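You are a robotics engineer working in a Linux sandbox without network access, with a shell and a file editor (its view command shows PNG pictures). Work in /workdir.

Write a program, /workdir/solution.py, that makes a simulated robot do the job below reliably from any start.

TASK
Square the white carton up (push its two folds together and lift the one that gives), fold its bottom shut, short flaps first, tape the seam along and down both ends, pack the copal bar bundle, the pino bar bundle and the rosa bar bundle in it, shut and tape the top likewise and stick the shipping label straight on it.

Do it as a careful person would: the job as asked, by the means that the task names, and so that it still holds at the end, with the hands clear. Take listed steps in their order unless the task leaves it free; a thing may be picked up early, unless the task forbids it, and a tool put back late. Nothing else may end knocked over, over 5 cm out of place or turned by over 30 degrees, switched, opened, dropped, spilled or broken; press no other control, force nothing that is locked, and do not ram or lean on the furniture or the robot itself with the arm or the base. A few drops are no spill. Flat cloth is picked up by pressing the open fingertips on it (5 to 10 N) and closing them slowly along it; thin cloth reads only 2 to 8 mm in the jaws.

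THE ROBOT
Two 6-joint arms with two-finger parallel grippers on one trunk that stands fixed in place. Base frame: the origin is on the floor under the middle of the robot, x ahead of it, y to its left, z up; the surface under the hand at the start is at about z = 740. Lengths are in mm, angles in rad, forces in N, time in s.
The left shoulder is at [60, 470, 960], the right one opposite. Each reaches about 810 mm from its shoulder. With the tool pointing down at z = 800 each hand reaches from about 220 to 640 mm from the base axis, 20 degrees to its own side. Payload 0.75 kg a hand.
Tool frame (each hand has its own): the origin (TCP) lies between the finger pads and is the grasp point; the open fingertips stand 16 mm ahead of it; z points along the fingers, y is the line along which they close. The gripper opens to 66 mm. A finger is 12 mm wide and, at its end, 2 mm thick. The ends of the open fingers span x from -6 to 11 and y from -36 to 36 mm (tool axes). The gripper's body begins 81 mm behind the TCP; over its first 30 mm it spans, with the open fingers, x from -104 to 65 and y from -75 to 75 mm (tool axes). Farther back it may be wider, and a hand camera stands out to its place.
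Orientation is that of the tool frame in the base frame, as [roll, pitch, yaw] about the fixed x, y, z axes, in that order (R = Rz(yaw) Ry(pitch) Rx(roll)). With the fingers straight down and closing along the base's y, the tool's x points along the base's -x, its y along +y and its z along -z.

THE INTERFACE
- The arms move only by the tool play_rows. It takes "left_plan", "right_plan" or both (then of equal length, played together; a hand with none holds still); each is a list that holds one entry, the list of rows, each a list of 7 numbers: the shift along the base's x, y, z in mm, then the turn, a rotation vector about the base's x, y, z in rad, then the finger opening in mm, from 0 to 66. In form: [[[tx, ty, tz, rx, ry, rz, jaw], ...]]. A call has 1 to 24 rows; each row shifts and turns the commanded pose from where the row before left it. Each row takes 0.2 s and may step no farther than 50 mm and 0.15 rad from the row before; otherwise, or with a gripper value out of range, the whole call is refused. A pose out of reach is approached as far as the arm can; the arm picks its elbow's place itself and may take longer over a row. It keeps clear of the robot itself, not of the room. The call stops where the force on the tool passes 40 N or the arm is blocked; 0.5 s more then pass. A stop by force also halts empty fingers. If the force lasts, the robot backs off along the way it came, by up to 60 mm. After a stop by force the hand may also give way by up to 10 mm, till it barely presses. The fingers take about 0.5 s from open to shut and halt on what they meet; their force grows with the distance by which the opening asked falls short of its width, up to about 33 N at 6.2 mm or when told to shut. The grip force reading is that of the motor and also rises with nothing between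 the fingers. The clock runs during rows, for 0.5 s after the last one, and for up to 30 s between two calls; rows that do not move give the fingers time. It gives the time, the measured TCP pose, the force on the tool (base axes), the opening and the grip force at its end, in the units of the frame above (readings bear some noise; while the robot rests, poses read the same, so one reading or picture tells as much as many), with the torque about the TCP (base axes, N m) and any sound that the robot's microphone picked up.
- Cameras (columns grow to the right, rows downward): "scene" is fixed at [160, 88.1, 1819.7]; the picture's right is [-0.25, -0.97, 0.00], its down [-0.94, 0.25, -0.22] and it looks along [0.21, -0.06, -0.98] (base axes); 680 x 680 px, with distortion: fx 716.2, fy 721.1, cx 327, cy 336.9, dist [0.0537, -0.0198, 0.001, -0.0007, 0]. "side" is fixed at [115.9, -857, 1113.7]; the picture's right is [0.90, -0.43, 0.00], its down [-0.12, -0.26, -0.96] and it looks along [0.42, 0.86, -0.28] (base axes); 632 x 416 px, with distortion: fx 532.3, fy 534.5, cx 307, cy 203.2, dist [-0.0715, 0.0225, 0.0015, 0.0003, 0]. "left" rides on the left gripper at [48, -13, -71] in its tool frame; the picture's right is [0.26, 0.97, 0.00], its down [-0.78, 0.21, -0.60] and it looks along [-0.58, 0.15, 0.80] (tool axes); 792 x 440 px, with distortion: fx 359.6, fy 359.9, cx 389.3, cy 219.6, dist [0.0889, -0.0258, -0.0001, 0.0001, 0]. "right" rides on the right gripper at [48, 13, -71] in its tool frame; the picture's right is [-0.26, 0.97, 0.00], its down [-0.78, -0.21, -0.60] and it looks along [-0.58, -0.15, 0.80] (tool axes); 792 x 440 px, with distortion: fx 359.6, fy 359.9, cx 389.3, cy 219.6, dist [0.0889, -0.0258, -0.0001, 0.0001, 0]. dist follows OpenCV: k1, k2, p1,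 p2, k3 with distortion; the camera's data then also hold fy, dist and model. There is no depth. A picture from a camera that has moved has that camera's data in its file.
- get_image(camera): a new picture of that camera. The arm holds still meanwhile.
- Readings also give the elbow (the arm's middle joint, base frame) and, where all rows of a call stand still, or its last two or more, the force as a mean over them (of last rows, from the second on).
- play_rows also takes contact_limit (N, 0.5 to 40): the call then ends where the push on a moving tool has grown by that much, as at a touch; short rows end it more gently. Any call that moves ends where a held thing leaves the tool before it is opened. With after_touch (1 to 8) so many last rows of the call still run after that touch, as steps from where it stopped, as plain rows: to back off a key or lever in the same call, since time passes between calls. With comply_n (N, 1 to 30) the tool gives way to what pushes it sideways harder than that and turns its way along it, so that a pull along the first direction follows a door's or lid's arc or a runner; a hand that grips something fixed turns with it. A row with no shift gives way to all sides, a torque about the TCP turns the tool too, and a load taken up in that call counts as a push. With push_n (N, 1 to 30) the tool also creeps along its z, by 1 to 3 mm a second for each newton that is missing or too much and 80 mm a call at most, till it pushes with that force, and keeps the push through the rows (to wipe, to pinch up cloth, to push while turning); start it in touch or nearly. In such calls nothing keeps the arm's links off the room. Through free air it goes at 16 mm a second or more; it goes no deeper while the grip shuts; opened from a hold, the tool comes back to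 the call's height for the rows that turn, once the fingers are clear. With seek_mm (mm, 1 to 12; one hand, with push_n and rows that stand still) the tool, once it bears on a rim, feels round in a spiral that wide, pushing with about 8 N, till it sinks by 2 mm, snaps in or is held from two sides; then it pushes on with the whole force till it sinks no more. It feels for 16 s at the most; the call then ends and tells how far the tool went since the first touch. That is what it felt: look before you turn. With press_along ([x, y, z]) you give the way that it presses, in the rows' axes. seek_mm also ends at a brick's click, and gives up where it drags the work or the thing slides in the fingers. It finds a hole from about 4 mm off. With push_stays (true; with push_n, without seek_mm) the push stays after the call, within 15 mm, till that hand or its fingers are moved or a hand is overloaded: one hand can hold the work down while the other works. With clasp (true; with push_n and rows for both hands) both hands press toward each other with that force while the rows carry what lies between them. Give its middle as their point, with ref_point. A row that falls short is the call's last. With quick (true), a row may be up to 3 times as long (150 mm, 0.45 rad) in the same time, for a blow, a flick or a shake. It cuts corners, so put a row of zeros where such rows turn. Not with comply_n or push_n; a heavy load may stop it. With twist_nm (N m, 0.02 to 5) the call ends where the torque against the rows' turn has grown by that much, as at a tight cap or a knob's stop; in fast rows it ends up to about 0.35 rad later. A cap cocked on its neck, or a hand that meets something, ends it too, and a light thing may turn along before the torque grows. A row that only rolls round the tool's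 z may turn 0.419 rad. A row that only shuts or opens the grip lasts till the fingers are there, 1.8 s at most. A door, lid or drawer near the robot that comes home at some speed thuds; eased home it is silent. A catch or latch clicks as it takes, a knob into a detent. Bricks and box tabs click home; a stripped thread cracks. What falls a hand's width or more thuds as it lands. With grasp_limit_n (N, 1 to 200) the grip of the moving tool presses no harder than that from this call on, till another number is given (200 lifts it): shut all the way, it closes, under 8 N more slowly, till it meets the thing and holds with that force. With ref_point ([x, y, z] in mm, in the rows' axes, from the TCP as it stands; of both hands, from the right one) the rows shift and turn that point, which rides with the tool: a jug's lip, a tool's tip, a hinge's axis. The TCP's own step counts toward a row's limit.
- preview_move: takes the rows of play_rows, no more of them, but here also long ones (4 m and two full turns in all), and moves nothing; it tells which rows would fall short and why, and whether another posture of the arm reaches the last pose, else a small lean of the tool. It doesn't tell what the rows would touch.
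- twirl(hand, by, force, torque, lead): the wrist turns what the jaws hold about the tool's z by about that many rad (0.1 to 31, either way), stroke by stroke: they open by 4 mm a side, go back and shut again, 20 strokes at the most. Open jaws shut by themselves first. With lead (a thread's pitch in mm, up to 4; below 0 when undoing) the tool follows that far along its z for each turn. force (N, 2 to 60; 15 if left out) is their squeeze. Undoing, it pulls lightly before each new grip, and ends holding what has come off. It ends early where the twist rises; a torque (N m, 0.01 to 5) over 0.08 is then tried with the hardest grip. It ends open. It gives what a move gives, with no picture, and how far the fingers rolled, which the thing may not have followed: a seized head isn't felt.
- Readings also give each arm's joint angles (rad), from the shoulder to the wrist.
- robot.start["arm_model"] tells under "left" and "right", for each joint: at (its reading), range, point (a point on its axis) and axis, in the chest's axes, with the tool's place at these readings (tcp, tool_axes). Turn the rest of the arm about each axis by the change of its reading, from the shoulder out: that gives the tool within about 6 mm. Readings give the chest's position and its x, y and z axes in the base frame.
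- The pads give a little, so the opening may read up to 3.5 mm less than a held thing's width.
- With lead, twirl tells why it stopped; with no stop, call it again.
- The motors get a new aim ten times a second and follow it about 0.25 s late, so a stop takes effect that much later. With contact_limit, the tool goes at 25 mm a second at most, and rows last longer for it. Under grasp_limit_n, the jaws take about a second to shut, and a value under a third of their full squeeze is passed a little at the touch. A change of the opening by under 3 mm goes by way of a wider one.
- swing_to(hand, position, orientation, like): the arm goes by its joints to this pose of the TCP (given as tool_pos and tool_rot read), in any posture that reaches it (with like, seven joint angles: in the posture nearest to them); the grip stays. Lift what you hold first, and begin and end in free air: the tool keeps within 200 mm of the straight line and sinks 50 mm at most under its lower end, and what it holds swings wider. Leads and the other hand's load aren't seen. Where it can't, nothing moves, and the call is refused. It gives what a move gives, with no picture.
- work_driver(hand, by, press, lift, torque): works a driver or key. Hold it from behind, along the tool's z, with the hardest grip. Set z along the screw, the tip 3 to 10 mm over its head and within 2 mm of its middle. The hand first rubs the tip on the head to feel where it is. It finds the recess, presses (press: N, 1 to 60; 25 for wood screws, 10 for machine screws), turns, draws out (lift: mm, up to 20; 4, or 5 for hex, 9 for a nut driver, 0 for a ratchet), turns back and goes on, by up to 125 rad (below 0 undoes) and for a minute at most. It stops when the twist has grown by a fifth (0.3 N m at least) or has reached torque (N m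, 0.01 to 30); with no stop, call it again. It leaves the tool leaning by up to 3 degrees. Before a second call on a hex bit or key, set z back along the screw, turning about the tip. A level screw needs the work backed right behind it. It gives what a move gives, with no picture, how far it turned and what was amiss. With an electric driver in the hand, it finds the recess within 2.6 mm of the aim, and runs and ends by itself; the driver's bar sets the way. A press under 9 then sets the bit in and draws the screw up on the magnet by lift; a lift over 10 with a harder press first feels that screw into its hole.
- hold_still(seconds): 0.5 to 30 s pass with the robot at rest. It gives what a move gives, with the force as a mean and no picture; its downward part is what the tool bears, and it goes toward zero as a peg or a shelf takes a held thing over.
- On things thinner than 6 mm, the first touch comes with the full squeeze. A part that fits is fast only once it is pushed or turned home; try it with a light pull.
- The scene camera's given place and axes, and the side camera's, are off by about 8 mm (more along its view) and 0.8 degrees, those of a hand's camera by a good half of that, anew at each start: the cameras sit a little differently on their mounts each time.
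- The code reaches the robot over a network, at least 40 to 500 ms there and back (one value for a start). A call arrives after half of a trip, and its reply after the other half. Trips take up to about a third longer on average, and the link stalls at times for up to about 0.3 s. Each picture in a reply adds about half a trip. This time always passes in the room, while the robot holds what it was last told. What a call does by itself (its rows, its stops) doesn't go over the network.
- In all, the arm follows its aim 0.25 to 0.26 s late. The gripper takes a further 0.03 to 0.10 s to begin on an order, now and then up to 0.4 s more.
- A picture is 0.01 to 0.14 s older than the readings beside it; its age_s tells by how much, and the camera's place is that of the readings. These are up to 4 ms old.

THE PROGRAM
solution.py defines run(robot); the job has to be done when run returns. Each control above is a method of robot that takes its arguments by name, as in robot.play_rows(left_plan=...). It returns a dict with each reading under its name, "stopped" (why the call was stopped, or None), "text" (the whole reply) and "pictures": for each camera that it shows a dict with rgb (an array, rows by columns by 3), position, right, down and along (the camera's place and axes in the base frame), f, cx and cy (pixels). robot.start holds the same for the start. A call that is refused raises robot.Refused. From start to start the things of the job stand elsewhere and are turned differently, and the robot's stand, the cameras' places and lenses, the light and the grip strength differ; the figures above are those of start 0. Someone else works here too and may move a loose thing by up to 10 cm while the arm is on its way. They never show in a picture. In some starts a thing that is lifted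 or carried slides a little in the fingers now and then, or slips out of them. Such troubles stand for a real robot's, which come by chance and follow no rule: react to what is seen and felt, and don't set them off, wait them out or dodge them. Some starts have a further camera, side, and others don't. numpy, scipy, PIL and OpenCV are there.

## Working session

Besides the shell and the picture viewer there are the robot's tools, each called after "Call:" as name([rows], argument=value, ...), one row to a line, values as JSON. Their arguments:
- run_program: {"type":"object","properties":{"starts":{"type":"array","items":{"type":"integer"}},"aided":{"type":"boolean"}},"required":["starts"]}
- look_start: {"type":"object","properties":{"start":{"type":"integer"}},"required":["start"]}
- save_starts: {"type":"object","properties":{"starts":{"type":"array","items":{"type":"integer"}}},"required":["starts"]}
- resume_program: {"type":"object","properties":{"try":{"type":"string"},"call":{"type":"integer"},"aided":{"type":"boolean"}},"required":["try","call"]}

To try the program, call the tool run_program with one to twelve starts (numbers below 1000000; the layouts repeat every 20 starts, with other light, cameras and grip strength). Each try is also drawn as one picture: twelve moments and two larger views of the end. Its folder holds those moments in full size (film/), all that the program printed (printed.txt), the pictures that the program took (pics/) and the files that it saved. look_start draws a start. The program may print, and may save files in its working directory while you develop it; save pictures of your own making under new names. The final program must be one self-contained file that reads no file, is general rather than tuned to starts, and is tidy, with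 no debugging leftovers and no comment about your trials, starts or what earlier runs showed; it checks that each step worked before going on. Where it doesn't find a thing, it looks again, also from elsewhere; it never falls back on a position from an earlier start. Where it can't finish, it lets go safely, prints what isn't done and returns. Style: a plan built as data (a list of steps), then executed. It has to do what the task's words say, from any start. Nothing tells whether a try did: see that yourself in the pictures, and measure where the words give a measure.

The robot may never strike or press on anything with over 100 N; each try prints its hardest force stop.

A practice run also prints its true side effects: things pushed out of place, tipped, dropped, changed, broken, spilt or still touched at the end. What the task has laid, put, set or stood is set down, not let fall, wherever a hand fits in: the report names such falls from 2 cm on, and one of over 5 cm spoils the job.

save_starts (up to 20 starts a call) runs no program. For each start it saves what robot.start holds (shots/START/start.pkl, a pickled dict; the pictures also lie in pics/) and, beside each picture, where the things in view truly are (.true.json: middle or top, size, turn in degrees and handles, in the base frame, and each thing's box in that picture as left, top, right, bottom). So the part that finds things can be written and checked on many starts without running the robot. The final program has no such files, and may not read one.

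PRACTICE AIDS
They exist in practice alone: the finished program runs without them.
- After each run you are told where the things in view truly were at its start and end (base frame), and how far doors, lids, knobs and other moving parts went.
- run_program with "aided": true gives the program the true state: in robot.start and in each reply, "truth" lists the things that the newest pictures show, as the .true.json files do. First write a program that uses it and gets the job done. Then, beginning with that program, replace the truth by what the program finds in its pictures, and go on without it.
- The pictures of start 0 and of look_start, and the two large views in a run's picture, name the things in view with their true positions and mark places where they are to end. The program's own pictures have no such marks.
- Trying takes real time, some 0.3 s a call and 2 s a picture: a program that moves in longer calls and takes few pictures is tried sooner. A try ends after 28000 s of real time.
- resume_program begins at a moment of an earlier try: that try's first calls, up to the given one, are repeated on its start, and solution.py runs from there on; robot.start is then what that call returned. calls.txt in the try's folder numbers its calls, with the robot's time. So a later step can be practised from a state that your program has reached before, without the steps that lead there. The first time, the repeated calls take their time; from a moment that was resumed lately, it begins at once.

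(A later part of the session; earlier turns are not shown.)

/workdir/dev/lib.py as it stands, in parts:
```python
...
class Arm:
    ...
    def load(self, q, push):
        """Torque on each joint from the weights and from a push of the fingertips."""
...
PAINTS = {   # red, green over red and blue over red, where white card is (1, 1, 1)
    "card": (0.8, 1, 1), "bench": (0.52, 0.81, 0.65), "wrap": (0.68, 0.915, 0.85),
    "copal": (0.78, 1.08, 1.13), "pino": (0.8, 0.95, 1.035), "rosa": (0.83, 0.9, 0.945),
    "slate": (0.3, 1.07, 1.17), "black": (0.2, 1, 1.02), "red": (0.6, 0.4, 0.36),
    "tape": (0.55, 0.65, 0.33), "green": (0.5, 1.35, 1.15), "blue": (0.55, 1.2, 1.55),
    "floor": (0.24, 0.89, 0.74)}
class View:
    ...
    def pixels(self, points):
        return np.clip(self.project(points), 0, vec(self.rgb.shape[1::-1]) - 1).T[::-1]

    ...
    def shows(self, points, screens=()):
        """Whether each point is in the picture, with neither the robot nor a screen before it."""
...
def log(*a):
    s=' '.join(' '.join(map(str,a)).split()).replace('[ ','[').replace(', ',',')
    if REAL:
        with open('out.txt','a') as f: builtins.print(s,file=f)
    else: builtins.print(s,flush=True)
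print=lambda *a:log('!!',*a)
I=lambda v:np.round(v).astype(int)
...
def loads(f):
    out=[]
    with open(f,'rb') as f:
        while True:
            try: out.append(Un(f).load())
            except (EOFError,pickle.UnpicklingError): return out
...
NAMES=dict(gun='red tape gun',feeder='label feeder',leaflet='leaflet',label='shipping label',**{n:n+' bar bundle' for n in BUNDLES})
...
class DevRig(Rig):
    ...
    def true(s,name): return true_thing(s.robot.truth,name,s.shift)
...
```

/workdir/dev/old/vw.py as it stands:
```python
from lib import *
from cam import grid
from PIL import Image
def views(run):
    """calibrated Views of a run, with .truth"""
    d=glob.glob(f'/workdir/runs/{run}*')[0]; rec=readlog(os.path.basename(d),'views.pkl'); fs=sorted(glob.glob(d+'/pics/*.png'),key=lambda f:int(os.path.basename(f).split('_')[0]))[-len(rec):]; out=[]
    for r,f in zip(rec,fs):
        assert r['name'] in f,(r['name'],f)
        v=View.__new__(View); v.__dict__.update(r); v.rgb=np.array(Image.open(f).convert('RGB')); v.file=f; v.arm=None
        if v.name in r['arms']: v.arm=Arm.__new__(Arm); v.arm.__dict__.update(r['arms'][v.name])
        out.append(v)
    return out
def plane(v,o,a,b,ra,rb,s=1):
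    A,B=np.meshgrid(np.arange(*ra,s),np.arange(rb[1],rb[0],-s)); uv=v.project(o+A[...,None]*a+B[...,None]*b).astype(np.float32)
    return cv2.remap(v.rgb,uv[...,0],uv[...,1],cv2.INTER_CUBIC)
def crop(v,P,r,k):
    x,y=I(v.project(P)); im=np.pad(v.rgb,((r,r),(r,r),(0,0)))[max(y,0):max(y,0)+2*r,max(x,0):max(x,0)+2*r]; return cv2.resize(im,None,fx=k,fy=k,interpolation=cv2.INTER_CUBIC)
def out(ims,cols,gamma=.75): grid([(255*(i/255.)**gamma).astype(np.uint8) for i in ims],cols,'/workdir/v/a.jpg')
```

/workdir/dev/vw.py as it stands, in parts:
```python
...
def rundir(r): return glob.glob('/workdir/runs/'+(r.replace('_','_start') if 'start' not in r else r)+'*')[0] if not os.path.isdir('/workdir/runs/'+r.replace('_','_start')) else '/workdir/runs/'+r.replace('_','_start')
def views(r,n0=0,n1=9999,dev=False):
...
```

```bash
cd /workdir/dev; cat vw.py; cat f; ls -d /workdir/runs/078*
```

```text
#!/usr/bin/env python3
# vw.py RUN_start n0 n1 [size] [thing] [o=overlay believed|t=true] [r=radius]  -> v/a.jpg ; crops about the thing
import os; os.environ['OMP_NUM_THREADS']='1'
import lib; from lib import *
from PIL import Image; import sys, cam
def rundir(r): return glob.glob('/workdir/runs/'+(r.replace('_','_start') if 'start' not in r else r)+'*')[0] if not os.path.isdir('/workdir/runs/'+r.replace('_','_start')) else '/workdir/runs/'+r.replace('_','_start')
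def views(r,n0=0,n1=9999,dev=False):
    d=rundir(r); rec=loads(d+'/views.pkl'); fs=[f for f in sorted(glob.glob(d+'/pics/*.png'),key=lambda f:int(os.path.basename(f).split('_')[0]))][-len(rec):]
    g=loads(d+'/marks.pkl')[-1]['rig']; out=[]
    for x,f in zip(rec,fs):
        v=x['view']
        if n0<=v.n<=n1:
            assert v.name in f,(v.name,f)
            v.rgb=np.array(Image.open(f).convert('RGB')); v.truth,v.things,v.shift,v.file=x['truth'],x['things'],x['shift'],f
            v.true=lambda name,v=v:true_thing(v.truth,name,v.shift)
            x['view']=None
            yield v.develop(g.whites[v.name]) if dev else v
def crop(v,p,r=170,size=400,things=(),pts=(),tag=''):
    c=v.project(vec(p)); k=size/(2*r*v.K[0,0]/norm(p-v.p)); M=vec([k,0,size/2-k*c[0]],[0,k,size/2-k*c[1]])
    im=cv2.warpAffine(v.rgb,M,(size,size),flags=cv2.INTER_CUBIC); f=lambda P:np.rint(v.project(P)@M[:,:2].T+M[:,2]).astype(int)
    for th,col in zip(things,((0,255,0),(255,0,255))):
        for b in th.blocks():
            o=vec(b.outline((v.p-b.p)@b.R))
            for q in f(b.p+o[:,:3]@b.R.T) if len(o) else (): cv2.circle(im,tuple(map(int,q)),0,col,-1)
    for P,col in pts: cv2.circle(im,tuple(map(int,f(vec(P)))),2,col,-1)
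    cv2.putText(im,f'{tag} {v.n} {v.name}',(4,14),0,0.45,(255,255,0),1); return im
def sheet(ims,cols=4): cam.grid(ims,cols,'/workdir/v/a.jpg')
if __name__=='__main__':
    a=sys.argv[1:]; opt=dict(x.split('=') for x in a if '=' in x); a=[x for x in a if '=' not in x]; ims=[]; name=opt.get('n','carton')
    for r,n0,n1 in zip(a[::3],a[1::3],a[2::3]):
        for v in views(r,int(n0),int(n1)):
            if v.name in opt.get('c',v.name):
                t=v.true(name) or v.things[name]
                ims.append(crop(v,t.p+Z*float(opt.get('z',30)),float(opt.get('r',170)),int(opt.get('s',380)),[dict(t=t,b=v.things[name])[k] for k in opt.get('o','')],tag=r))
    sheet(ims,int(opt.get('cols',4)))
#!/bin/bash
# f RUN [width] : only failures with their step header and the last sighting
for d in /workdir/runs/$1*; do echo "* $(basename $d)"; awk '/^=/{h=$0; s=""} /^see|^grip/{s=$0} /^!!|BAD|LOST|EXC|thud|^#[0-9]|^END \[/{if(h)print h; h=""; if(s&&s!=$0&&/^!!/)print s; s=""; print}' $d/out.txt | sed 's/Could not//; s/; .*;.*//' | cut -c1-${2:-150}; done
/workdir/runs/078_start100
/workdir/runs/078_start101
/workdir/runs/078_start102
/workdir/runs/078_start103
/workdir/runs/078_start104
/workdir/runs/078_start105
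/workdir/runs/078_start110
/workdir/runs/078_start86
/workdir/runs/078_start96
/workdir/runs/078_start97
/workdir/runs/078_start98
/workdir/runs/078_start99
```

```bash
cd /workdir/dev; grep -n -i -B14 -A22 -m1 "not in the hand" ../runs/078_start101/out.txt | cut -c1-200; ./vw.py 078_101 318 334 n=rosa r=150 s=300 cols=5
```

```text
61-=20 pack #259 476s [345 -82 -69] k90 z50 o88 f[-46 0 -48 8]
62-see copal #265 [458 261 25] s[6,6] moved[0 0 0] err[0 0 0 -1]
63-grip copal #271 meant[-2 0 14]/20.0/0.0/t-0 seen[-2 0 13]/19.0/0.0/t-0 true[1 -1 14]/20.0/0.0/t-0 s[7] w33.1
64-grip copal #277 meant[0 0 14]/20.0/0.0/t-0 seen[0 0 13]/19.6/0.0/t0 true[2 -3 13]/20.0/0.0/t0 s[7] w33.1
65-see carton #283 [344 -84 -69] k89 z50 o87 f[-51 1 -45 9] s[8] moved[-1 0 0] err[-1 -1 0 0 -1 -5 1 4 1]
66-=21 pack #283 508s
67-see pino #288 [356 155 -6] s[8] moved[2 -3 1] err[0 0 -1 1]
68-grip pino #294 meant[20 0 14]/20.0/-0.0/t-0 seen[20 0 12]/19.1/-0.0/t-0 true[21 -1 13]/20.0/-0.0/t-0 s[7] w33.1
69-grip pino #300 meant[19 0 14]/20.0/-0.0/t-0 seen[18 0 13]/19.2/0.0/t-0 true[21 1 13]/20.0/0.0/t-0 s[8] w33.1
70-see carton #306 [347 -82 -70] k90 z50 o88 f[-48 0 -46 8] s[7,2,2] moved[3 2 -1] err[0 -1 0 0 0 -2 0 2 0]
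71-=22 part_bundles #306 536s [348 -81 -70] k90 z50 o88 f[-46 0 -48 8]
72-see carton #313 [349 -82 -70] k89 z50 o87 f[-48 0 -45 8] s[7,2,2] moved[1 0 0] err[0 -1 0 0 0 -2 0 3 0]
73-=23 pack #313 547s [349 -80 -70] k90 z50 o88 f[-46 0 -48 8]
74-see rosa #318 [368 297 46] s[7,3] moved[-2 -3 -1] err[-1 0 0 -1]
75:!! Could not pack the rosa bundle: the rosa bundle is not in the hand.
76-see carton #329 [349 -81 -70] k90 z50 o88 f[-44 0 -46 7] s[7,4,7] moved[0 1 0] err[0 -1 -1 0 0 2 0 2 -1]
77-=23 pack #329 572s [349 -80 -69] k90 z50 o88 f[-46 0 -48 8]
78-LOST rosa #353 [0,0,2,1,3,0,1,0,1,0,0,0] (array([321,367,740]),50,180)
79-!! Could not pack the rosa bundle: the rosa is not to be seen.
80-see carton #362 [349 -81 -70] k90 z50 o88 f[-44 0 -46 7] s[7,6,7] moved[0 0 0] err[0 -1 0 0 0 2 0 2 -1]
81-=23 pack #362 620s
82-LOST rosa #386 [0,0,2,1,3,0,0,3,1,0,0,0] (array([321,367,740]),50,180)
83-!! Could not pack the rosa bundle: the rosa is not to be seen.
84-see carton #395 [349 -81 -70] k90 z50 o88 f[-44 0 -46 7] s[7,6,7] moved[0 0 0] err[0 -1 0 0 0 2 0 2 -1]
85-=23 pack #395 667s
86-LOST rosa #419 [0,0,3,1,2,0,2,1,0,0,0,0] (array([321,367,740]),50,180)
87-!! Could not pack the rosa bundle: the rosa is not to be seen.
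88-see carton #428 [349 -81 -70] k90 z50 o88 f[-44 0 -46 7] s[7,6,7] moved[0 0 0] err[0 -1 0 0 0 2 0 2 -1]
89-!! Not done: pack the rosa bundle; have the tape gun ready for the top; place the carton to shut its top; fold the short top flaps; fold the long top flaps; take the tape gun for the top; tape the 
90-END [349 -80 -69] k90 z50 o88 f[-46 0 -48 8] low [90 90 90 90] copal[-4 -48 8]/0/0 pino[-5 47 8]/0/0 rosa[-429 131 0]/-61/180 label[-174 279 75]/55/0
91-END #428 714s real 1317 cpu 91
```

View /workdir/v/a.jpg

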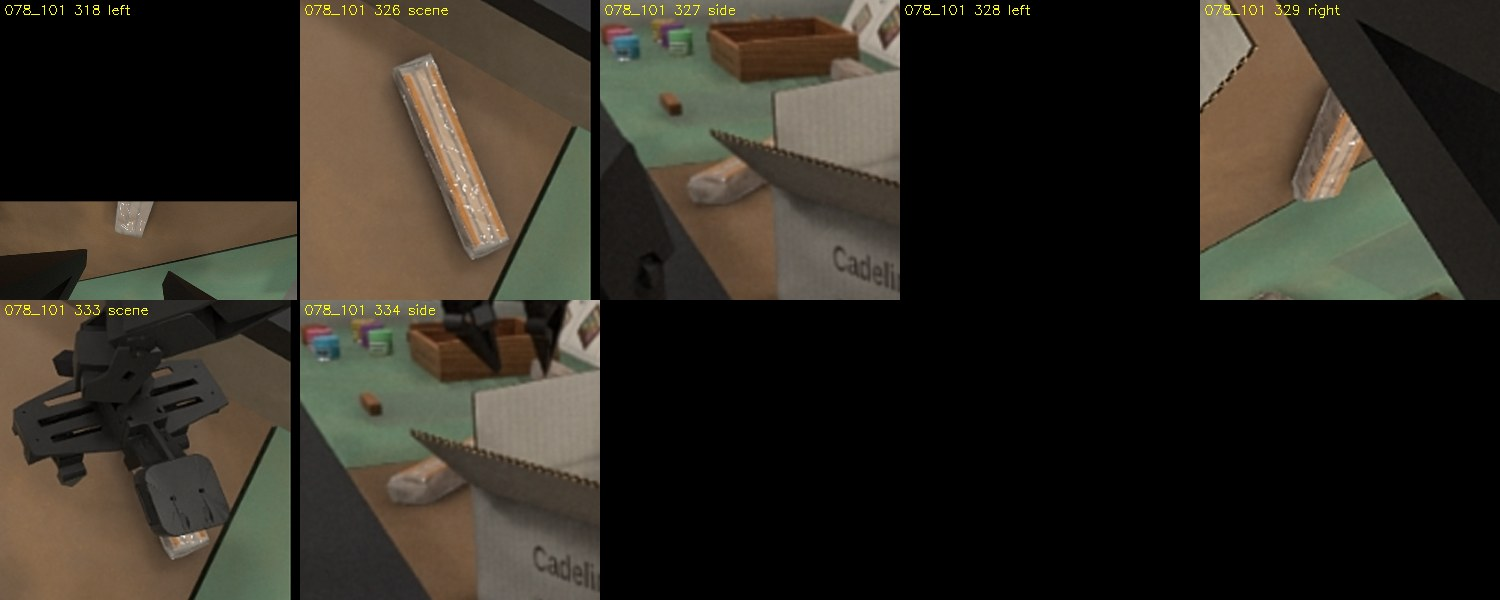

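```bash
cd /workdir/dev; cat cl.py; python3 cl.py 078_101 316 326 | cut -c1-260; ls ../runs/078_start101/ ../runs/078_start101/film
```

```text
# cl.py RUN_start n0 n1 : hands in the box frame (u,n,z) per call
from vw import *
def show(r,n0,n1):
    d=rundir(r); g=loads(d+'/marks.pkl')[-1]['rig']
    for e in loads(d+'/log.pkl'):
        if n0<=e['n']<=n1:
            g.robot=Spy.__new__(Spy); g.robot.truth=e['truth']; c=g.true('carton') or g.carton; foot,u,n=c.axes; F=vec(u,n,Z); rows=[len(v[0]) for k,v in e['args'].items() if 'plan' in k]
            log(e['n'],e['control'][:4],rows,cstr(c),*[f"| {a.name[0]} {I(F@(a.tip-foot))} lag{I(F@(a.goal[0]-a.pose[0]))} F{I(F@a.force)} w{a.width:.0f}"+(f' q{np.round(a.read,2).tolist()}' if 'q' in os.environ else '') for a in e['arms'] if a.name[0] in os.environ.get('A','lr')],e['heard'],e['text'][:0])
a=sys.argv[1:]
for r,n0,n1 in zip(a[::3],a[1::3],a[2::3]): show(r,int(n0),int(n1))
319 play [1] [349 -80 -70] k90 z50 o88 f[-46 0 -48 8] | l [-358 169 115] lag[3 -2 -1] F[0 0 -2] w48 | r [385 -172 306] lag[-2 -2 -2] F[0 0 0] w66
320 play [12] [349 -80 -70] k90 z50 o88 f[-46 0 -48 8] | l [-353 169 14] lag[-2 -1 0] F[0 1 1] w0 | r [386 -173 306] lag[-2 -2 -2] F[0 0 0] w66
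321 play [8] [349 -80 -70] k90 z50 o88 f[-46 0 -48 8] | l [-349 156 71] lag[0 -1 -1] F[0 0 -2] w10 | r [386 -173 306] lag[-2 -2 -2] F[-1 0 0] w66
322 play [8] [349 -80 -70] k90 z50 o88 f[-46 0 -48 8] | l [-348 156 72] lag[-1 -1 -2] F[0 0 -1] w10 | r [385 -175 364] lag[-1 1 0] F[-1 -2 -2] w66
323 play [19,19] [349 -80 -69] k90 z50 o88 f[-46 0 -48 8] | l [-551 180 304] lag[-1 -1 0] F[-2 0 -2] w10 | r [384 -176 305] lag[-1 0 -1] F[1 2 2] w66
324 play [13,13] [349 -80 -69] k90 z50 o88 f[-46 0 -48 8] | l [-203 -26 316] lag[0 -2 -1] F[-2 -1 -1] w66 | r [111 -175 315] lag[1 0 0] F[-2 1 0] w66
325 hold [] [349 -80 -69] k90 z50 o88 f[-46 0 -48 8] | l [-202 -27 316] lag[0 -1 -1] F[-3 -1 -1] w66 | r [111 -175 314] lag[1 1 0] F[-1 2 1] w66
../runs/078_start101/:
calls.txt
film
film.png
log.pkl
marks.pkl
out.txt
pics
printed.txt
solution.py
views.pkl

../runs/078_start101/film:
00_0s.png
01_75s.png
02_159s.png
03_271s.png
04_381s.png
05_476s.png
06_520s.png
07_595s.png
08_630s.png
09_651s.png
10_689s.png
11_715s.png
```

```bash
cd /workdir/dev; cat harness.py
```

```text
# ================================================================ DEV HARNESS
import os, pickle, time, builtins, glob, traceback, io
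from scipy.optimize import least_squares
np.set_printoptions(suppress=True,precision=1,linewidth=220)
T0=time.time(); REAL=os.getcwd().startswith('/workdir/runs'); cv2.setNumThreads(1)
def log(*a):
    s=' '.join(' '.join(map(str,a)).split()).replace('[ ','[').replace(', ',',')
    if REAL:
        with open('out.txt','a') as f: builtins.print(s,file=f)
    else: builtins.print(s,flush=True)
print=lambda *a:log('!!',*a)
I=lambda v:np.round(v).astype(int)
class Pk(pickle.Pickler):
    def persistent_id(s,o):
        if isinstance(o,type) and o.__module__==Rig.__module__ and globals().get(o.__name__) is o: return o.__name__
class Un(pickle.Unpickler):
    def persistent_load(s,k): return globals()[k]
def dump(o,f,mode='ab'):
    if REAL or mode=='wb':
        with open(f,mode) as f: Pk(f).dump(o)
def loads(f):
    out=[]
    with open(f,'rb') as f:
        while True:
            try: out.append(Un(f).load())
            except (EOFError,pickle.UnpicklingError): return out
View.__getstate__=lambda s:{k:v for k,v in vars(s).items() if k not in('rgb','image','paints','arm_depth')}
class Spy:
    def __init__(s,robot): s.r=robot; s.start=robot.start; s.Refused=robot.Refused; s.n=0; s.pics=0; s.truth={}; s.time=0; s.note(s.start)
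    def note(s,r):
        s.time=r.get('time',s.time)
        for t in r.get('truth',[]): s.truth[t['name'].replace('white carton ','')]=dict(t,n=s.n)
    def __getattr__(s,k):
        def f(**a):
            r=getattr(s.r,k)(**a); s.n+=1; s.note(r); s.reply=r; return r
        return f
NAMES=dict(gun='red tape gun',feeder='label feeder',leaflet='leaflet',label='shipping label',**{n:n+' bar bundle' for n in BUNDLES})
def true_carton(T,fresh=0):
    n=max(t['n'] for k,t in T.items() if 'wall' in k or 'flap' in k); F={k:t for k,t in T.items() if t['n']>=n-fresh}; c=Carton('carton')
    c.opened=max((T[k] for k in('left wall','right wall') if k in T),key=lambda t:t['n'])['now']
    c.flaps=vec([[T.get(f'{s} {e} flap',{}).get('now',0) for s in('front','right','back','left')] for e in('bottom','top')])
    names=['white carton','right wall','back wall','left wall']+[f'{s} {e} flap' for e in('bottom','top') for s in('front','right','back','left')]
    m,p=map(vec,zip(*[(b.p,F[k]['centre']) for k,b in zip(names,c.parts) if k in F])); c.R=Rotation.align_vectors(p-p.mean(0),m-m.mean(0))[0].as_matrix(); c.p=p.mean(0)-c.R@m.mean(0); return c
def true_thing(T,name,shift=None):
    if 'white carton' not in T: return None
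    if name=='carton': th=true_carton(T)
    else:
        t=T.get(NAMES[name])
        if not t: return None
        th=dict(gun=Gun,feeder=Feeder,leaflet=Leaflet,label=Label).get(name,Bundle)(name)
        th=th.placed(*(t['handles'][0] if name=='gun' else t['centre'])[:2],t['yaw']+90*(name!='gun')); th.tilt=t['tilt']
        if name in BUNDLES or name=='label': th.p[2]=t['centre'][2]-12.5*(name!='label')
    if shift: th=changed(th,p=shift[1]@th.p+shift[0],R=shift[1]@th.R)
    return th
def cstr(c): return f"{I(c.place)} k{np.degrees(np.arcsin(np.clip(c.R[2,1],-1,1))):.0f} z{c.p[2]-740:.0f} o{c.opened:.0f} f{I(c.folds)}" if c.opened>8 else str(I(c.place))
def error_of(a,t):
    e=np.r_[(a.foot-t.foot)[:2],a.p[2]-t.p[2],wrap(a.yaw-t.yaw,180)]
    return np.r_[e,a.opened-t.opened,a.folds-t.folds] if a.name=='carton' and t.opened>8 else e
def gun_truth(g):
    t=g.robot.truth.get('red tape gun')
    if not t or not g.shift: return
    R=g.right; Q=R.pose[1]; h,c=[(g.shift[1]@vec(x)+g.shift[0]-R.tip)@Q for x in(t['handles'][0],t['centre'])]
    def rot(x): return turn(X,x[2])@level(x[1])@leaning(X,x[0],Z)
    def res(x):
        G=rot(x); return np.r_[57*(unit(G@(c-h))-unit(vec(94.3,16,0))),np.degrees(np.arccos((Q@G.T)[2,2]))-t['tilt'],x[2]/12]
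    G=rot(least_squares(res,[47,0,0]).x); return vec(94.3,16,2)-G@c,G
def gstr(h):
    if not h: return '-'
    G=h[1]; return f'{I(h[0])}/{np.degrees(np.arcsin(G[0,2])):.1f}/{np.degrees(np.arcsin(G[0,1])):.1f}/t{np.degrees(np.arcsin(G[2,1])):.0f}'
class DevRig(Rig):
    shift=None; heard=""; fold_trim=0.; tapings=collections.Counter()
    def __getstate__(s): return {k:v for k,v in vars(s).items() if k not in('robot','album')}
    def __copy__(s): o=object.__new__(type(s)); vars(o).update(vars(s)); return o
    def true(s,name): return true_thing(s.robot.truth,name,s.shift)
    def call(s,control,**a):
        n=s.robot.n
        try: Rig.call(s,control,**a)
        finally:
            if s.robot.n>n and REAL:
                r=s.robot.reply; h=str(r.get('heard') or '')
                if h: log('  heard',f'#{s.robot.n}',{k:h.count(k) for k in('rip','snap','thud','click','crack') if k in h} or h)
                if r['stopped']: s.say(control)
                for k in r:
                    if 'out of reach' in k: s.say(control); log('#0',k,r[k])
                dump(dict(n=s.robot.n,time=r['time'],control=control,args=a,truth=s.robot.truth,arms=s.arms,heard=h,text=r['text'] if r['stopped'] else '',torque=[r[x.name+'_ft_torque'] for x in s.arms]),'log.pkl')
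    def look(s,c):
        v=Rig.look(s,c); v.n=s.robot.n; dump(dict(view=v,truth=s.robot.truth,things=s.things,shift=s.shift),'views.pkl'); return v
    def feel_down(s,*a):
        h=Rig.feel_down(s,*a)
        if REAL: log('  floors',{a.name[0]:round(float(v),1) for a,v in h.items()})
        return h
    def say(s,tag,*x):
        log(f"#{s.robot.n} {tag}",*[f"| {a.name[0]} {I(a.tip)} F{I(a.force)} w{a.width:.0f}" for a in s.arms],*x)
_locate,_grip_on,_attempt,_choose,_support=locate,grip_on,attempt,choose,support; SUP=[]
def support(*a,**k):
    r=_support(*a,**k); SUP.append(int(10*r)); return r
def locate(g,name,views=None,free=None):
    old=g.things[name]; SUP.clear()
    try: out=_locate(g,name,views,free)
    except Trouble:
        t=g.true(name); log(f'  LOST {name} #{g.robot.n}',SUP[:12],t and (cstr(t) if name=='carton' else (I(t.p),round(t.yaw),t.tilt)))
        if not(HELP and t): raise
        g.note(changed(old,**vars(t))); return g.glance(*g.arms)
    a,t=g.things[name],g.true(name); s=f'  see {name} #{g.robot.n} {cstr(a) if name=="carton" else I(a.place)} s{SUP[:5]} moved{I(error_of(a,old)[[0,1,3]])}'
    if t:
        e=error_of(a,t); bad=np.abs(e[:4]).max()>6 or np.abs(e).max()>9; s+=f' err{I(e)}'+' BAD'*int(bad)
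        if bad and HELP: g.note(changed(a,**vars(t)))
    log(s); return out
def grip_on(g,arm,name,grip,*a):
    SUP.clear(); r=_grip_on(g,arm,name,grip,*a); t=None
    if name=='gun': t=gun_truth(g)
    elif g.true(name): t=changed(g.things[name].held(arm.tip,arm.pose[1],grip),p=g.true(name).p).grip(arm.tip,arm.pose[1])
    s=f'  grip {name} #{g.robot.n} meant{gstr(grip)} seen{gstr(r)} true{gstr(t)} s{SUP} w{arm.width}'
    if name=='label' and t: s=f"  grip label #{g.robot.n} s{SUP} seen{r and (I(r[0]),round(-yaw_of(r[1][:,2]),1))} true{I(t[0])} {wrap(g.true(name).yaw-yaw_of(arm.pose[1][:,2])):.1f}"
    if name=='gun' and t:
        e=(Gun.roller-r[0])@r[1]@t[1].T-(Gun.roller-t[0]) if r else vec(99,0,0); s+=f' roller err{I(e)}'
        if HELP and norm(e)>8: r=t; s+=' BAD'
    log(s); return r
def why(f):
    global margins
    W=[]; old=margins
    def spy(ways,blocks=(),touched=(),cargo=None):
        names=[a.name[0]+k for a in ways for k in('.reach','.jump')]+[f'{a.name[0]}.{k}' for a in ways for k in['bench','stand','footL','colL','footR','colR']+[f'b{I(b.p)}' for b in blocks]+[f't{I(b.p)}' for b in touched]]+['arms']
        for k,m in zip(names,old(ways,blocks,touched,cargo)):
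            i=np.unravel_index(m.argmin(),m.shape); x=''
            if 'reach' in k:
                a=[a for a in ways if a.name[0]==k[0]][0]; p,R,_=poses(a,ways[a],999); q=a.ik(p[i[0]],R[i[0]])-a.offsets; j=np.minimum(q-JOINT_MIN,JOINT_MAX-q); x=f'q{j.argmin()+1}={q[j.argmin()]:.1f}' if abs(300*j.min()-m.min())<.01 else ''
            W.append((m.min(),f'{k}{[int(j) for j in i]}{x}')); yield m
    margins=spy
    try: m=f()
    finally: margins=old
    return f'm{m:.0f} '+(min(W)[1] if min(W)[0]<=m else 'thing')*int(m<10)
def variant(s,rig,*a):
    o,m=best(s.margin(rig,*a),s.options)
    if m<TALK or s.purpose=='tape the seam': log('  plan',s.purpose,*[x for x in a if isinstance(x,int)],o,why(lambda:least(s.rooms(rig,*a,*o),-np.inf)))
    if m<-3 and REAL: raise Trouble('there is no room to '+s.purpose)
    return o
Motion.variant=variant; TALK=4; SPLIT={}
def choose(what,margin,options):
    t=time.time(); o,m=best(margin,options)
    if what=='move the hands':
        if m<TALK: log('  travel',[getattr(x,'name',x) for x in o],why(lambda:margin(o,0)),[f.name for f in traceback.extract_stack()[-5:-3]])
    else: log('  choose',what.split()[0],o if o is None else I(o),f'm{m:.0f} {time.time()-t:.0f}s')
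    if m<-3 and REAL or o is None: raise Trouble('there is no room to '+what)
    return o
_bp=Station.best_place
def bp(s,*a):
    t=time.time(); o,m=_bp(s,*a); log('  choose work',o if o is None else I(o),f'm{m:.0f} {time.time()-t:.0f}s'); return o,m
Station.best_place=bp
def attempt(g,title,action,*args):
    i=next((i for i,s in enumerate(PLAN) if s.title==title),None); sp=g.robot
    if i is not None and REAL:
        dump(dict(i=i,n=sp.n,time=sp.time,truth=sp.truth,rig=g),'marks.pkl'); t=g.true('carton')
        log(f'={i} {action.__name__} #{sp.n} {sp.time:.0f}s',cstr(t) if t and cstr(t)!=getattr(g,'said','') else ''); g.said=t and cstr(t)
    global CALL_ROWS; CALL_ROWS=SPLIT.get(i,24)
    ok=_attempt(g,title,action,*args)
    if action is survey and ok and g.true('carton'):
        a,b=map(vec,zip(*[(t.foot,g.true(k).foot) for k,t in g.things.items() if g.true(k) and norm(t.foot-g.true(k).foot)<25])); A,B=a-a.mean(0),b-b.mean(0)
        R=about_z(np.cross(B,A)[:,2].sum()/(B*B).sum()); g.shift=a.mean(0)-R@b.mean(0),R
        log('  survey',f'z{g.origin[2]:.1f} front {g.bench_front}',*[f'{k}{I(e)}' for k,t in g.things.items() if g.true(k) and np.abs(e:=error_of(t,g.true(k))).max()>2.5],'' if 'leaflet' in g.things else 'NO LEAFLET')
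    return ok
def report(g):
    c=g.true('carton')
    if c:
        o,u,n=c.axes; log('END',cstr(c),'low',I(c.flaps[1-c.upper]),*[f'{k}{I((t.p-o)@frame(Z,u))}/{wrap(t.yaw-c.yaw,180):.0f}/{t.tilt}' for k in(*BUNDLES,'label') if (t:=g.true(k))])
    log(f'END #{g.robot.n} {g.robot.time:.0f}s real {time.time()-T0:.0f} cpu {time.process_time():.0f}')
def run(robot):
    sp=Spy(robot); g=DevRig(sp); i=0
    if sp.time>2:
        ms=[m for r,n in RESUME for m in loads(f'/workdir/runs/{r}/marks.pkl') if m['n']==n]
        m=min(ms,key=lambda m:sum(norm(a.read-b.read) for a,b in zip(m['rig'].arms,g.arms))+abs(m['time']-sp.time)/100)
        g=m['rig']; g.robot=sp; sp.n=m['n']; sp.truth=m['truth'] if sp.truth else {}; i=m['i']
    try: execute(g,i)
    except Exception as e: log('EXC',repr(e),[f'{f.name}:{f.line[:70]}' for f in traceback.extract_tb(e.__traceback__)[-4:]])
    report(g)
```

```bash
cd /workdir/dev; cat > tr.py <<'E'
# tr.py RUN_start name n0 n1 : truth of a thing per call
from vw import *
r,name,n0,n1=sys.argv[1:5]; old=None
for x in sorted([(e['n'],e['truth'],e) for e in loads(rundir(r)+'/log.pkl')]+[(e['view'].n,e['truth'],None) for e in loads(rundir(r)+'/views.pkl')],key=lambda x:x[0]):
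    n,T,e=x
    if int(n0)<=n<=int(n1):
        t=T.get(NAMES.get(name,name)); s=t and f"n{t['n']} {t['centre']} yaw{t['yaw']} tilt{t['tilt']} {t.get('handles','')}"
        k=s and s.split(' ',1)[1]
        if e or k!=old: log(n,s if k!=old else '',*([f"| {a.name[0]} {I(a.tip)} w{a.width:.1f} F{I(a.force)}" for a in e['arms'] if a.name[0] in os.environ.get('A','lr')]+[e['heard'],e['text'][:80]] if e else []))
        old=k
E
A=l python3 tr.py 078_101 rosa 313 327; grep -A12 -m1 "^=12" ../runs/078_start98/out.txt | cut -c1-200 >/dev/null; grep -n -B8 -A14 -m1 "LOST gun" ../runs/078_start98/out.txt | cut -c1-200
```

```text
313 n313 [362.0,300.0,753.0] yaw138.0 tilt0
314 | l [384 315 855] w47.9 F[1 -2 0]
315 | l [384 316 854] w47.9 F[2 -2 -2]
319 | l [382 314 855] w47.9 F[0 0 -2]
320 n320 [314.0,370.0,753.0] yaw-40.0 tilt180 | l [384 309 754] w0.0 F[1 0 1]
321 | l [373 301 811] w10.0 F[0 0 -2]
322 | l [373 301 812] w10.0 F[0 0 -1]
323 | l [322 500 1044] w10.0 F[-1 1 -2]
324 | l [253 101 1056] w66.0 F[-2 2 -1]
325 | l [253 100 1056] w66.0 F[-2 2 -1]
106-see carton #451 [360 -145 -42] k-90 z114 o87 f[90 90 91 90] s[7,7,7] moved[3 0 0] err[0 1 0 0 0 0 -2 1 0]
107-=8 return_gun #451 893s [360 -146 -42] k-90 z114 o87 f[90 92 90 90]
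108-see gun #456 [362 -649 32] s[1,8] moved[-4 -107 24] err[-4 2 -1 0]
109-see gun #461 [364 -647 31] s[7,4,2] moved[2 2 -1] err[-2 4 -1 -1]
110-#466 play_rows | l [266 34 1058] F[0 2 -2] w64 | r [558 -514 1004] F[3 0 1] w0
111-!! Could not have the tape gun ready for the bottom: a move was cut short (stopped in row 6 (right hand): the held thing left the tool; the commanded pose is now the measured one).
112-see carton #477 [360 -145 -42] k-90 z114 o87 f[91 90 92 90] s[7,7,7] moved[0 0 0] err[0 1 0 0 0 1 -2 1 0]
113-=8 return_gun #477 941s
114:LOST gun #493 [0,0,0,0,0,0,1,0,0,0,0,0] (array([457,-430,767]),-65,90)
115-!! Could not have the tape gun ready for the bottom: the gun is not to be seen.
116-see carton #502 [360 -145 -42] k-90 z114 o87 f[91 90 92 90] s[7,7,7] moved[0 0 0] err[0 0 0 0 0 1 -2 2 0]
117-=8 return_gun #502 991s
118-LOST gun #518 [0,0,0,0,0,0,1,0,0,0,0,0] (array([457,-430,767]),-65,90)
119-!! Could not have the tape gun ready for the bottom: the gun is not to be seen.
120-see carton #527 [360 -145 -42] k-90 z114 o87 f[92 90 92 90] s[7,7,7] moved[0 0 0] err[0 1 0 0 0 1 -2 2 0]
121-=8 return_gun #527 1041s
122-LOST gun #543 [0,0,0,0,0,0,1,0,0,0,0,0] (array([457,-430,767]),-65,90)
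123-!! Could not have the tape gun ready for the bottom: the gun is not to be seen.
124-see carton #552 [360 -145 -42] k-90 z114 o87 f[92 90 93 91] s[7,7,7] moved[0 0 0] err[0 1 0 0 0 2 -2 2 1]
125-!! Not done: have the tape gun ready for the bottom; place the carton to shut its bottom; fold the short bottom flaps; fold the long bottom flaps; take the tape gun for the bottom; tape the bottom
126-END [360 -146 -42] k-90 z114 o87 f[90 92 90 90] low [2 0 -1 0] copal[-292 446 0]/42/0 pino[-188 420 0]/67/0 rosa[-271 291 0]/-73/0 label[-104 346 75]/38/0
127-END #552 1092s real 1944 cpu 130
```

```bash
cd /workdir/dev; grep -A22 -m1 "^=17" ../runs/078_start86/out.txt | cut -c1-200; python3 cl.py 078_86 366 400 | cut -c1-200; cat /tmp/dry.txt | cut -c1-50
```

```text
=17 turn_over #365 792s [366 -89 -61] k-90 z114 o89 f[90 91 90 90]
see carton #373 [367 -91 -61] k-89 z113 o88 f[88 90 89 90] s[7,7,7] moved[0 -1 0] err[1 -2 -1 0 -1 -2 -1 -2 0]
choose work [347 -82 -62] m5 1s
LOST carton #401 [0,2,2,2,2,2,2,2,2,1,1,1] [368 -89 -77] k90 z50 o89 f[1 0 -4 10]
!! Could not turn the carton over: the carton is not to be seen.
see carton #410 [404 -240 -68] k89 z49 o89 f[-2 1 -1 5] s[1,7,7] moved[37 -149 8] err[0 -3 -2 0 0 -3 1 0 -1]
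=17 turn_over #410 874s [404 -237 -68] k90 z50 o89 f[1 0 -1 6]
=18 bring #410 874s
choose work [329 -136 -50] m-4 51s
!! Could not place the carton to pack it: there is no room for the carton.
see carton #419 [404 -237 -68] k89 z49 o88 f[-4 0 -1 5] s[7,7,7] moved[0 2 0] err[0 0 -1 0 -1 -5 0 0 -1]
=18 bring #419 920s
choose work [365 -136 -62] m-4 56s
!! Could not place the carton to pack it: there is no room for the carton.
see carton #429 [404 -238 -68] k89 z49 o88 f[-3 0 -1 5] s[7,7,7] moved[0 0 0] err[0 -1 -1 0 -1 -4 0 0 -1]
=18 bring #429 967s
choose work [365 -136 -62] m-4 58s
!! Could not place the carton to pack it: there is no room for the carton.
see carton #438 [404 -238 -68] k89 z49 o88 f[-4 0 -1 5] s[7,7,7] moved[0 0 0] err[0 0 -1 0 -1 -5 0 0 -1]
=18 bring #438 1013s
choose work [383 -118 -56] m-4 51s
!! Could not place the carton to pack it: there is no room for the carton.
see carton #447 [404 -237 -68] k89 z49 o87 f[-3 0 -1 5] s[7,7,7] moved[0 0 0] err[0 0 -1 0 -1 -4 0 0 -1]
366 play [24,24] [365 -89 -60] k-90 z114 o89 f[90 91 90 90] | l [1 -45 201] lag[1 0 -3] F[-6 1 0] w0 | r [138 -70 121] lag[-1 4 -21] F[-1 -2 1] w26
367 play [1,1] [365 -89 -60] k-90 z114 o89 f[90 91 90 90] | l [1 -45 201] lag[0 0 -3] F[-4 2 0] w0 | r [138 -70 95] lag[-1 4 5] F[-1 -2 2] w26
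368 play [2,2] [365 -89 -60] k-90 z114 o89 f[90 91 90 90] | l [1 -45 202] lag[0 0 -3] F[-4 1 1] w0 | r [139 -68 56] lag[-1 2 4] F[-1 -3 1] w26
369 hold [] [365 -89 -60] k-90 z114 o89 f[90 91 90 90] | l [1 -46 202] lag[0 1 -3] F[-4 1 0] w0 | r [139 -68 55] lag[-1 2 4] F[-1 -2 2] w26
374 play [1,1] [365 -89 -60] k-90 z114 o89 f[90 91 90 90] | l [2 -46 202] lag[0 0 -4] F[-5 1 0] w0 | r [139 -68 55] lag[-1 1 5] F[0 2 0] w26
375 play [18,18] [365 -90 -60] k-90 z114 o89 f[90 91 90 90] | l [1 -48 167] lag[1 2 -1] F[-6 2 23] w0 | r [89 -68 17] lag[-1 1 2] F[6 1 0] w3
376 play [9] [362 -86 -60] k-90 z114 o89 f[90 91 90 90] | l [-128 35 277] lag[-5 0 0] F[4 0 1] w0 | r [89 -68 18] lag[3 2 2] F[0 0 0] w3
377 play [24] [372 -88 -70] k16 z79 o89 f[1 0 -1 18] | l [-139 5 276] lag[-2 -1 0] F[3 0 -1] w0 | r [87 -76 171] lag[7 120 -29] F[-1 -3 1] w3
378 play [17] [449 -73 -86] k60 z76 o89 f[1 0 -8 10] | l [-127 -112 276] lag[-1 -2 0] F[3 1 -1] w0 | r [91 16 194] lag[-6 -17 -49] F[-2 7 34] w6
379 hold [] [449 -73 -86] k61 z76 o89 f[1 0 -8 11] | l [-127 -112 276] lag[-1 -1 0] F[2 1 -1] w0 | r [90 16 193] lag[-6 -18 -49] F[-2 7 34] w6
382 play [7] [448 -74 -86] k61 z76 o89 f[1 0 -8 11] | l [-34 -155 217] lag[0 -2 -3] F[-5 -2 -1] w44 | r [91 18 192] lag[-6 -18 -48] F[-2 8 33] w5
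383 hold [] [447 -74 -85] k61 z75 o89 f[1 0 -8 11] | l [-34 -154 216] lag[-1 -2 -3] F[-3 -1 -1] w44 | r [90 18 192] lag[-6 -18 -48] F[-3 9 33] w5
387 play [6] [446 -74 -85] k62 z75 o89 f[1 0 -8 11] | l [-175 -163 316] lag[-3 -1 -1] F[5 3 2] w66 | r [91 19 191] lag[-7 -18 -47] F[-2 10 32] w5
388 hold [] [445 -74 -85] k63 z75 o89 f[1 0 -7 11] | l [-176 -161 315] lag[-2 -1 -1] F[3 1 2] w66 | r [91 20 191] lag[-7 -19 -47] F[-3 10 33] w5
392 play [6] [368 -89 -77] k90 z50 o89 f[1 0 -4 9] | l [-212 -34 316] lag[-1 -1 -2] F[-2 -2 -3] w66 | r [90 69 144] lag[-4 -2 -1] F[0 2 7] w3
393 hold [] [368 -89 -77] k90 z50 o89 f[1 0 -4 9] | l [-212 -34 317] lag[0 -1 -2] F[-3 -2 -3] w66 | r [90 69 145] lag[-4 -2 -1] F[0 2 8] w3
397 play [11] [368 -89 -77] k90 z50 o89 f[1 0 -4 10] | l [-120 -72 316] lag[-1 -2 -2] F[-4 0 -3] w66 | r [90 69 144] lag[-4 -2 -1] F[0 2 8] w3
398 hold [] [368 -89 -77] k90 z50 o89 f[1 0 -4 10] | l [-119 -72 317] lag[-2 -2 -2] F[-3 0 0] w66 | r [90 69 144] lag[-4 -1 -1] F[0 1 8] w3
*20 sim735 cpu27 4:lay [480 245 0] m10 0s | 5:work
```

```bash
cd /workdir/dev; python3 cl.py 078_86 402 407 | cut -c1-200; A=r python3 tr.py 078_98 gun 440 470 | cut -c1-200; ./vw.py 078_98 474 486 n=gun r=220 s=380 cols=4
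```

```text
402 play [8] [368 -89 -77] k90 z50 o89 f[1 0 -4 10] | l [-128 -75 373] lag[0 -3 0] F[-6 0 -4] w66 | r [90 69 144] lag[-4 -1 -1] F[1 2 8] w3
403 play [7] [383 -110 -88] k85 z60 o89 f[1 0 -4 8] | l [-134 -112 375] lag[1 -3 -1] F[-5 -1 -3] w66 | r [81 71 164] lag[-2 4 4] F[-1 3 -4] w13
404 play [18,18] [404 -237 -68] k90 z50 o89 f[1 0 -1 6] | l [-711 205 302] lag[-2 -2 2] F[1 3 2] w66 | r [210 -182 298] lag[2 4 6] F[2 3 2] w13
405 play [13,13] [404 -237 -68] k90 z50 o89 f[1 0 -1 6] | l [-351 -1 314] lag[-2 -1 1] F[-4 -1 -2] w66 | r [-52 -162 306] lag[0 3 9] F[-1 2 1] w66
406 hold [] [404 -237 -68] k90 z50 o89 f[1 0 -1 6] | l [-350 -2 314] lag[-3 0 0] F[-4 -1 -1] w66 | r [-52 -162 306] lag[0 3 9] F[-1 2 2] w66
440 n440 [434.0,-585.0,769.0] yaw32.0 tilt0 [[364.0,-649.0,769.0]] | r [450 -530 960] w0.0 F[0 0 0]
441 | r [451 -530 1027] w10.0 F[0 0 -1]
442 | r [370 -508 1048] w10.0 F[3 -1 1]
443 | r [321 -498 1050] w10.0 F[4 0 1]
444 | r [321 -498 1049] w10.0 F[3 0 1]
445 | r [318 -498 1043] w10.0 F[2 0 1]
446 | r [217 -294 1054] w65.7 F[2 1 2]
447 | r [217 -294 1054] w65.7 F[2 1 3]
452 | r [167 -492 1055] w65.7 F[2 -1 2]
453 | r [167 -492 1054] w65.7 F[1 -1 2]
457 | r [362 -649 861] w49.6 F[-2 2 1]
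458 | r [363 -650 861] w49.6 F[-2 1 0]
462 | r [365 -649 861] w49.6 F[-3 2 0]
463 n463 [458.0,-568.0,848.0] yaw31.0 tilt35 [[402.0,-623.0,903.0]] | r [396 -626 881] w21.9 F[1 1 -5]
464 n464 [476.0,-558.0,920.0] yaw-157.0 tilt92 [[488.0,-571.0,1013.0]] | r [471 -582 999] w21.9 F[1 -1 -6]
465 n465 [476.0,-558.0,921.0] yaw-154.0 tilt92 [[488.0,-572.0,1014.0]] | r [471 -582 1000] w21.8 F[1 0 -5]
466 n466 [495.0,-513.0,789.0] yaw-65.0 tilt90 [[455.0,-428.0,772.0]] | r [558 -514 1004] w0.0 F[3 0 1] time: 925.2 left_tool_pos: [265.4,39.4,1069.7] left_tool_rot: [-3.058,0.429,
467 | r [557 -514 1004] w0.0 F[3 0 2]
468 | r [552 -516 1079] w10.0 F[-5 1 -3]
469 | r [319 -502 1056] w10.0 F[3 -1 1]
470 | r [319 -502 1056] w10.0 F[2 -1 2]
```

View /workdir/v/a.jpg

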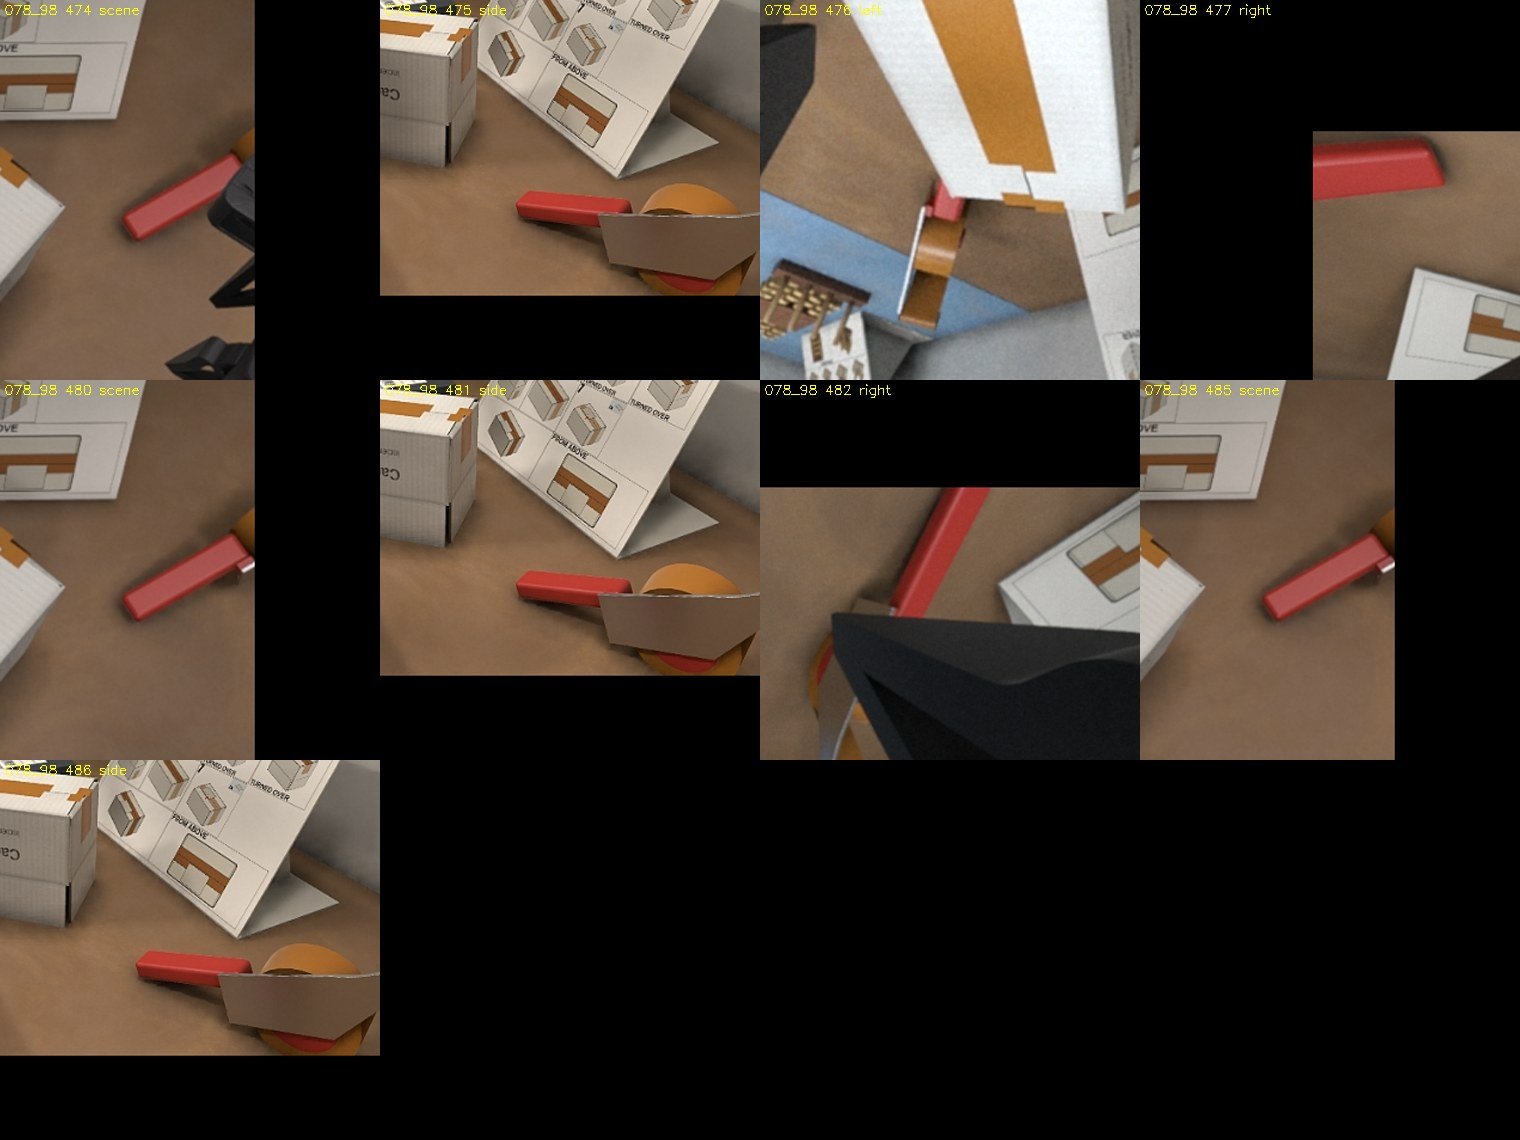

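```bash
cd /workdir/dev; cat > t.py <<'E'
from vw import *
import json
P=[]
for f in sorted(glob.glob('/workdir/shots/*/pics/*scene*.true.json'))[:40]:
    T=json.load(open(f)); T=T if isinstance(T,list) else T.get('things',T)
    P+=[tuple(int(x) for x in t.get('centre',t.get('middle'))) for t in T if 'canela' in t['name']]
print(P)
for v in views('078_101',326,353,True):
    t=v.true('rosa'); pts=t.p+np.mgrid[-70:71:4,-16:17:2,24:25].T[0]@t.R.T
    sh=v.shows(pts)
    if sh.mean()>.5:
        r,c=np.rint(v.pixels(pts)).astype(int); pa=v.paints[r,c].T
        print(v.n,v.name,[list(PAINTS)[np.bincount(row[s]).argmax()][:4] for row,s in zip(pa,sh) if s.any()])
E
python3 t.py; cat ed.py; cat /tmp/dry.txt | wc -l
```

```text
!! []
!! 326 scene ['wrap','wrap','benc','benc','benc','benc','wrap','wrap','wrap','wrap','wrap','wrap','wrap','wrap','wrap','benc','benc']
!! 327 side ['benc','benc','benc','benc','benc','wrap','wrap','wrap','wrap','wrap','wrap','wrap','wrap','wrap','wrap','benc','wrap']
!! 334 side ['wrap','wrap','benc','benc','benc','wrap','wrap','wrap','wrap','wrap','wrap','wrap','wrap','wrap','wrap','wrap','wrap']
!! 335 left ['wrap','tape','tape','benc','wrap','wrap','wrap','wrap','wrap','wrap','wrap','wrap','wrap','wrap','tape','tape','wrap']
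!! 338 scene ['wrap','wrap','benc','benc','benc','benc','wrap','wrap','wrap','wrap','wrap','wrap','wrap','wrap','wrap','benc','benc']
!! 339 side ['wrap','benc','benc','benc','benc','wrap','wrap','wrap','wrap','wrap','wrap','wrap','wrap','wrap','wrap','wrap','wrap']
!! 340 left ['benc','benc','benc','benc','wrap','wrap','wrap','wrap','wrap','wrap','wrap','wrap','benc','benc','tape','benc','wrap']
!! 341 right ['benc','benc','benc','wrap','wrap','wrap','wrap','wrap','wrap','wrap','wrap','benc','benc','benc','benc','benc','benc']
!! 344 scene ['wrap','wrap','benc','benc','benc','benc','wrap','wrap','wrap','wrap','wrap','wrap','wrap','wrap','wrap','benc','benc']
!! 345 side ['wrap','benc','benc','benc','benc','wrap','wrap','wrap','wrap','wrap','wrap','wrap','wrap','wrap','wrap','wrap','wrap']
!! 346 left ['benc','benc','benc','wrap','wrap','wrap','wrap','wrap','wrap','wrap','wrap','wrap','benc','benc','benc','benc','wrap']
!! 347 right ['benc','benc','wrap','wrap','wrap','wrap','wrap','wrap','wrap','wrap','wrap','benc','benc','benc','benc','benc','benc']
!! 350 scene ['wrap','wrap','benc','benc','benc','benc','wrap','wrap','wrap','wrap','wrap','wrap','wrap','wrap','wrap','benc','benc']
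!! 351 side ['wrap','benc','benc','benc','benc','wrap','wrap','wrap','wrap','wrap','wrap','wrap','wrap','wrap','wrap','wrap','wrap']
!! 352 left ['wrap','benc','tape','benc','wrap','wrap','wrap','wrap','wrap','wrap','wrap','wrap','wrap','benc','tape','tape','wrap']
!! 353 right ['tape','tape','benc','wrap','wrap','wrap','wrap','wrap','wrap','wrap','wrap','wrap','benc','tape','benc','floo','benc']
def ed(f,*pairs):
    f=f if '/' in f or f.endswith('.py') else __import__('glob').glob(f'/workdir/dev/src/{f}*')[0]; s=open(f).read()
    for a,b in zip(pairs[::2],pairs[1::2]):
        if '...' in a and a not in s:
            x,y=a.split('...',1) if a.count('...')==1 else a.split('…'); i=s.index(x); j=s.index(y,i+len(x)); s=s[:i]+b+s[j+len(y):]
        else:
            assert s.count(a)==1,(s.count(a),a); s=s.replace(a,b)
    open(f,'w').write(s)
1
```

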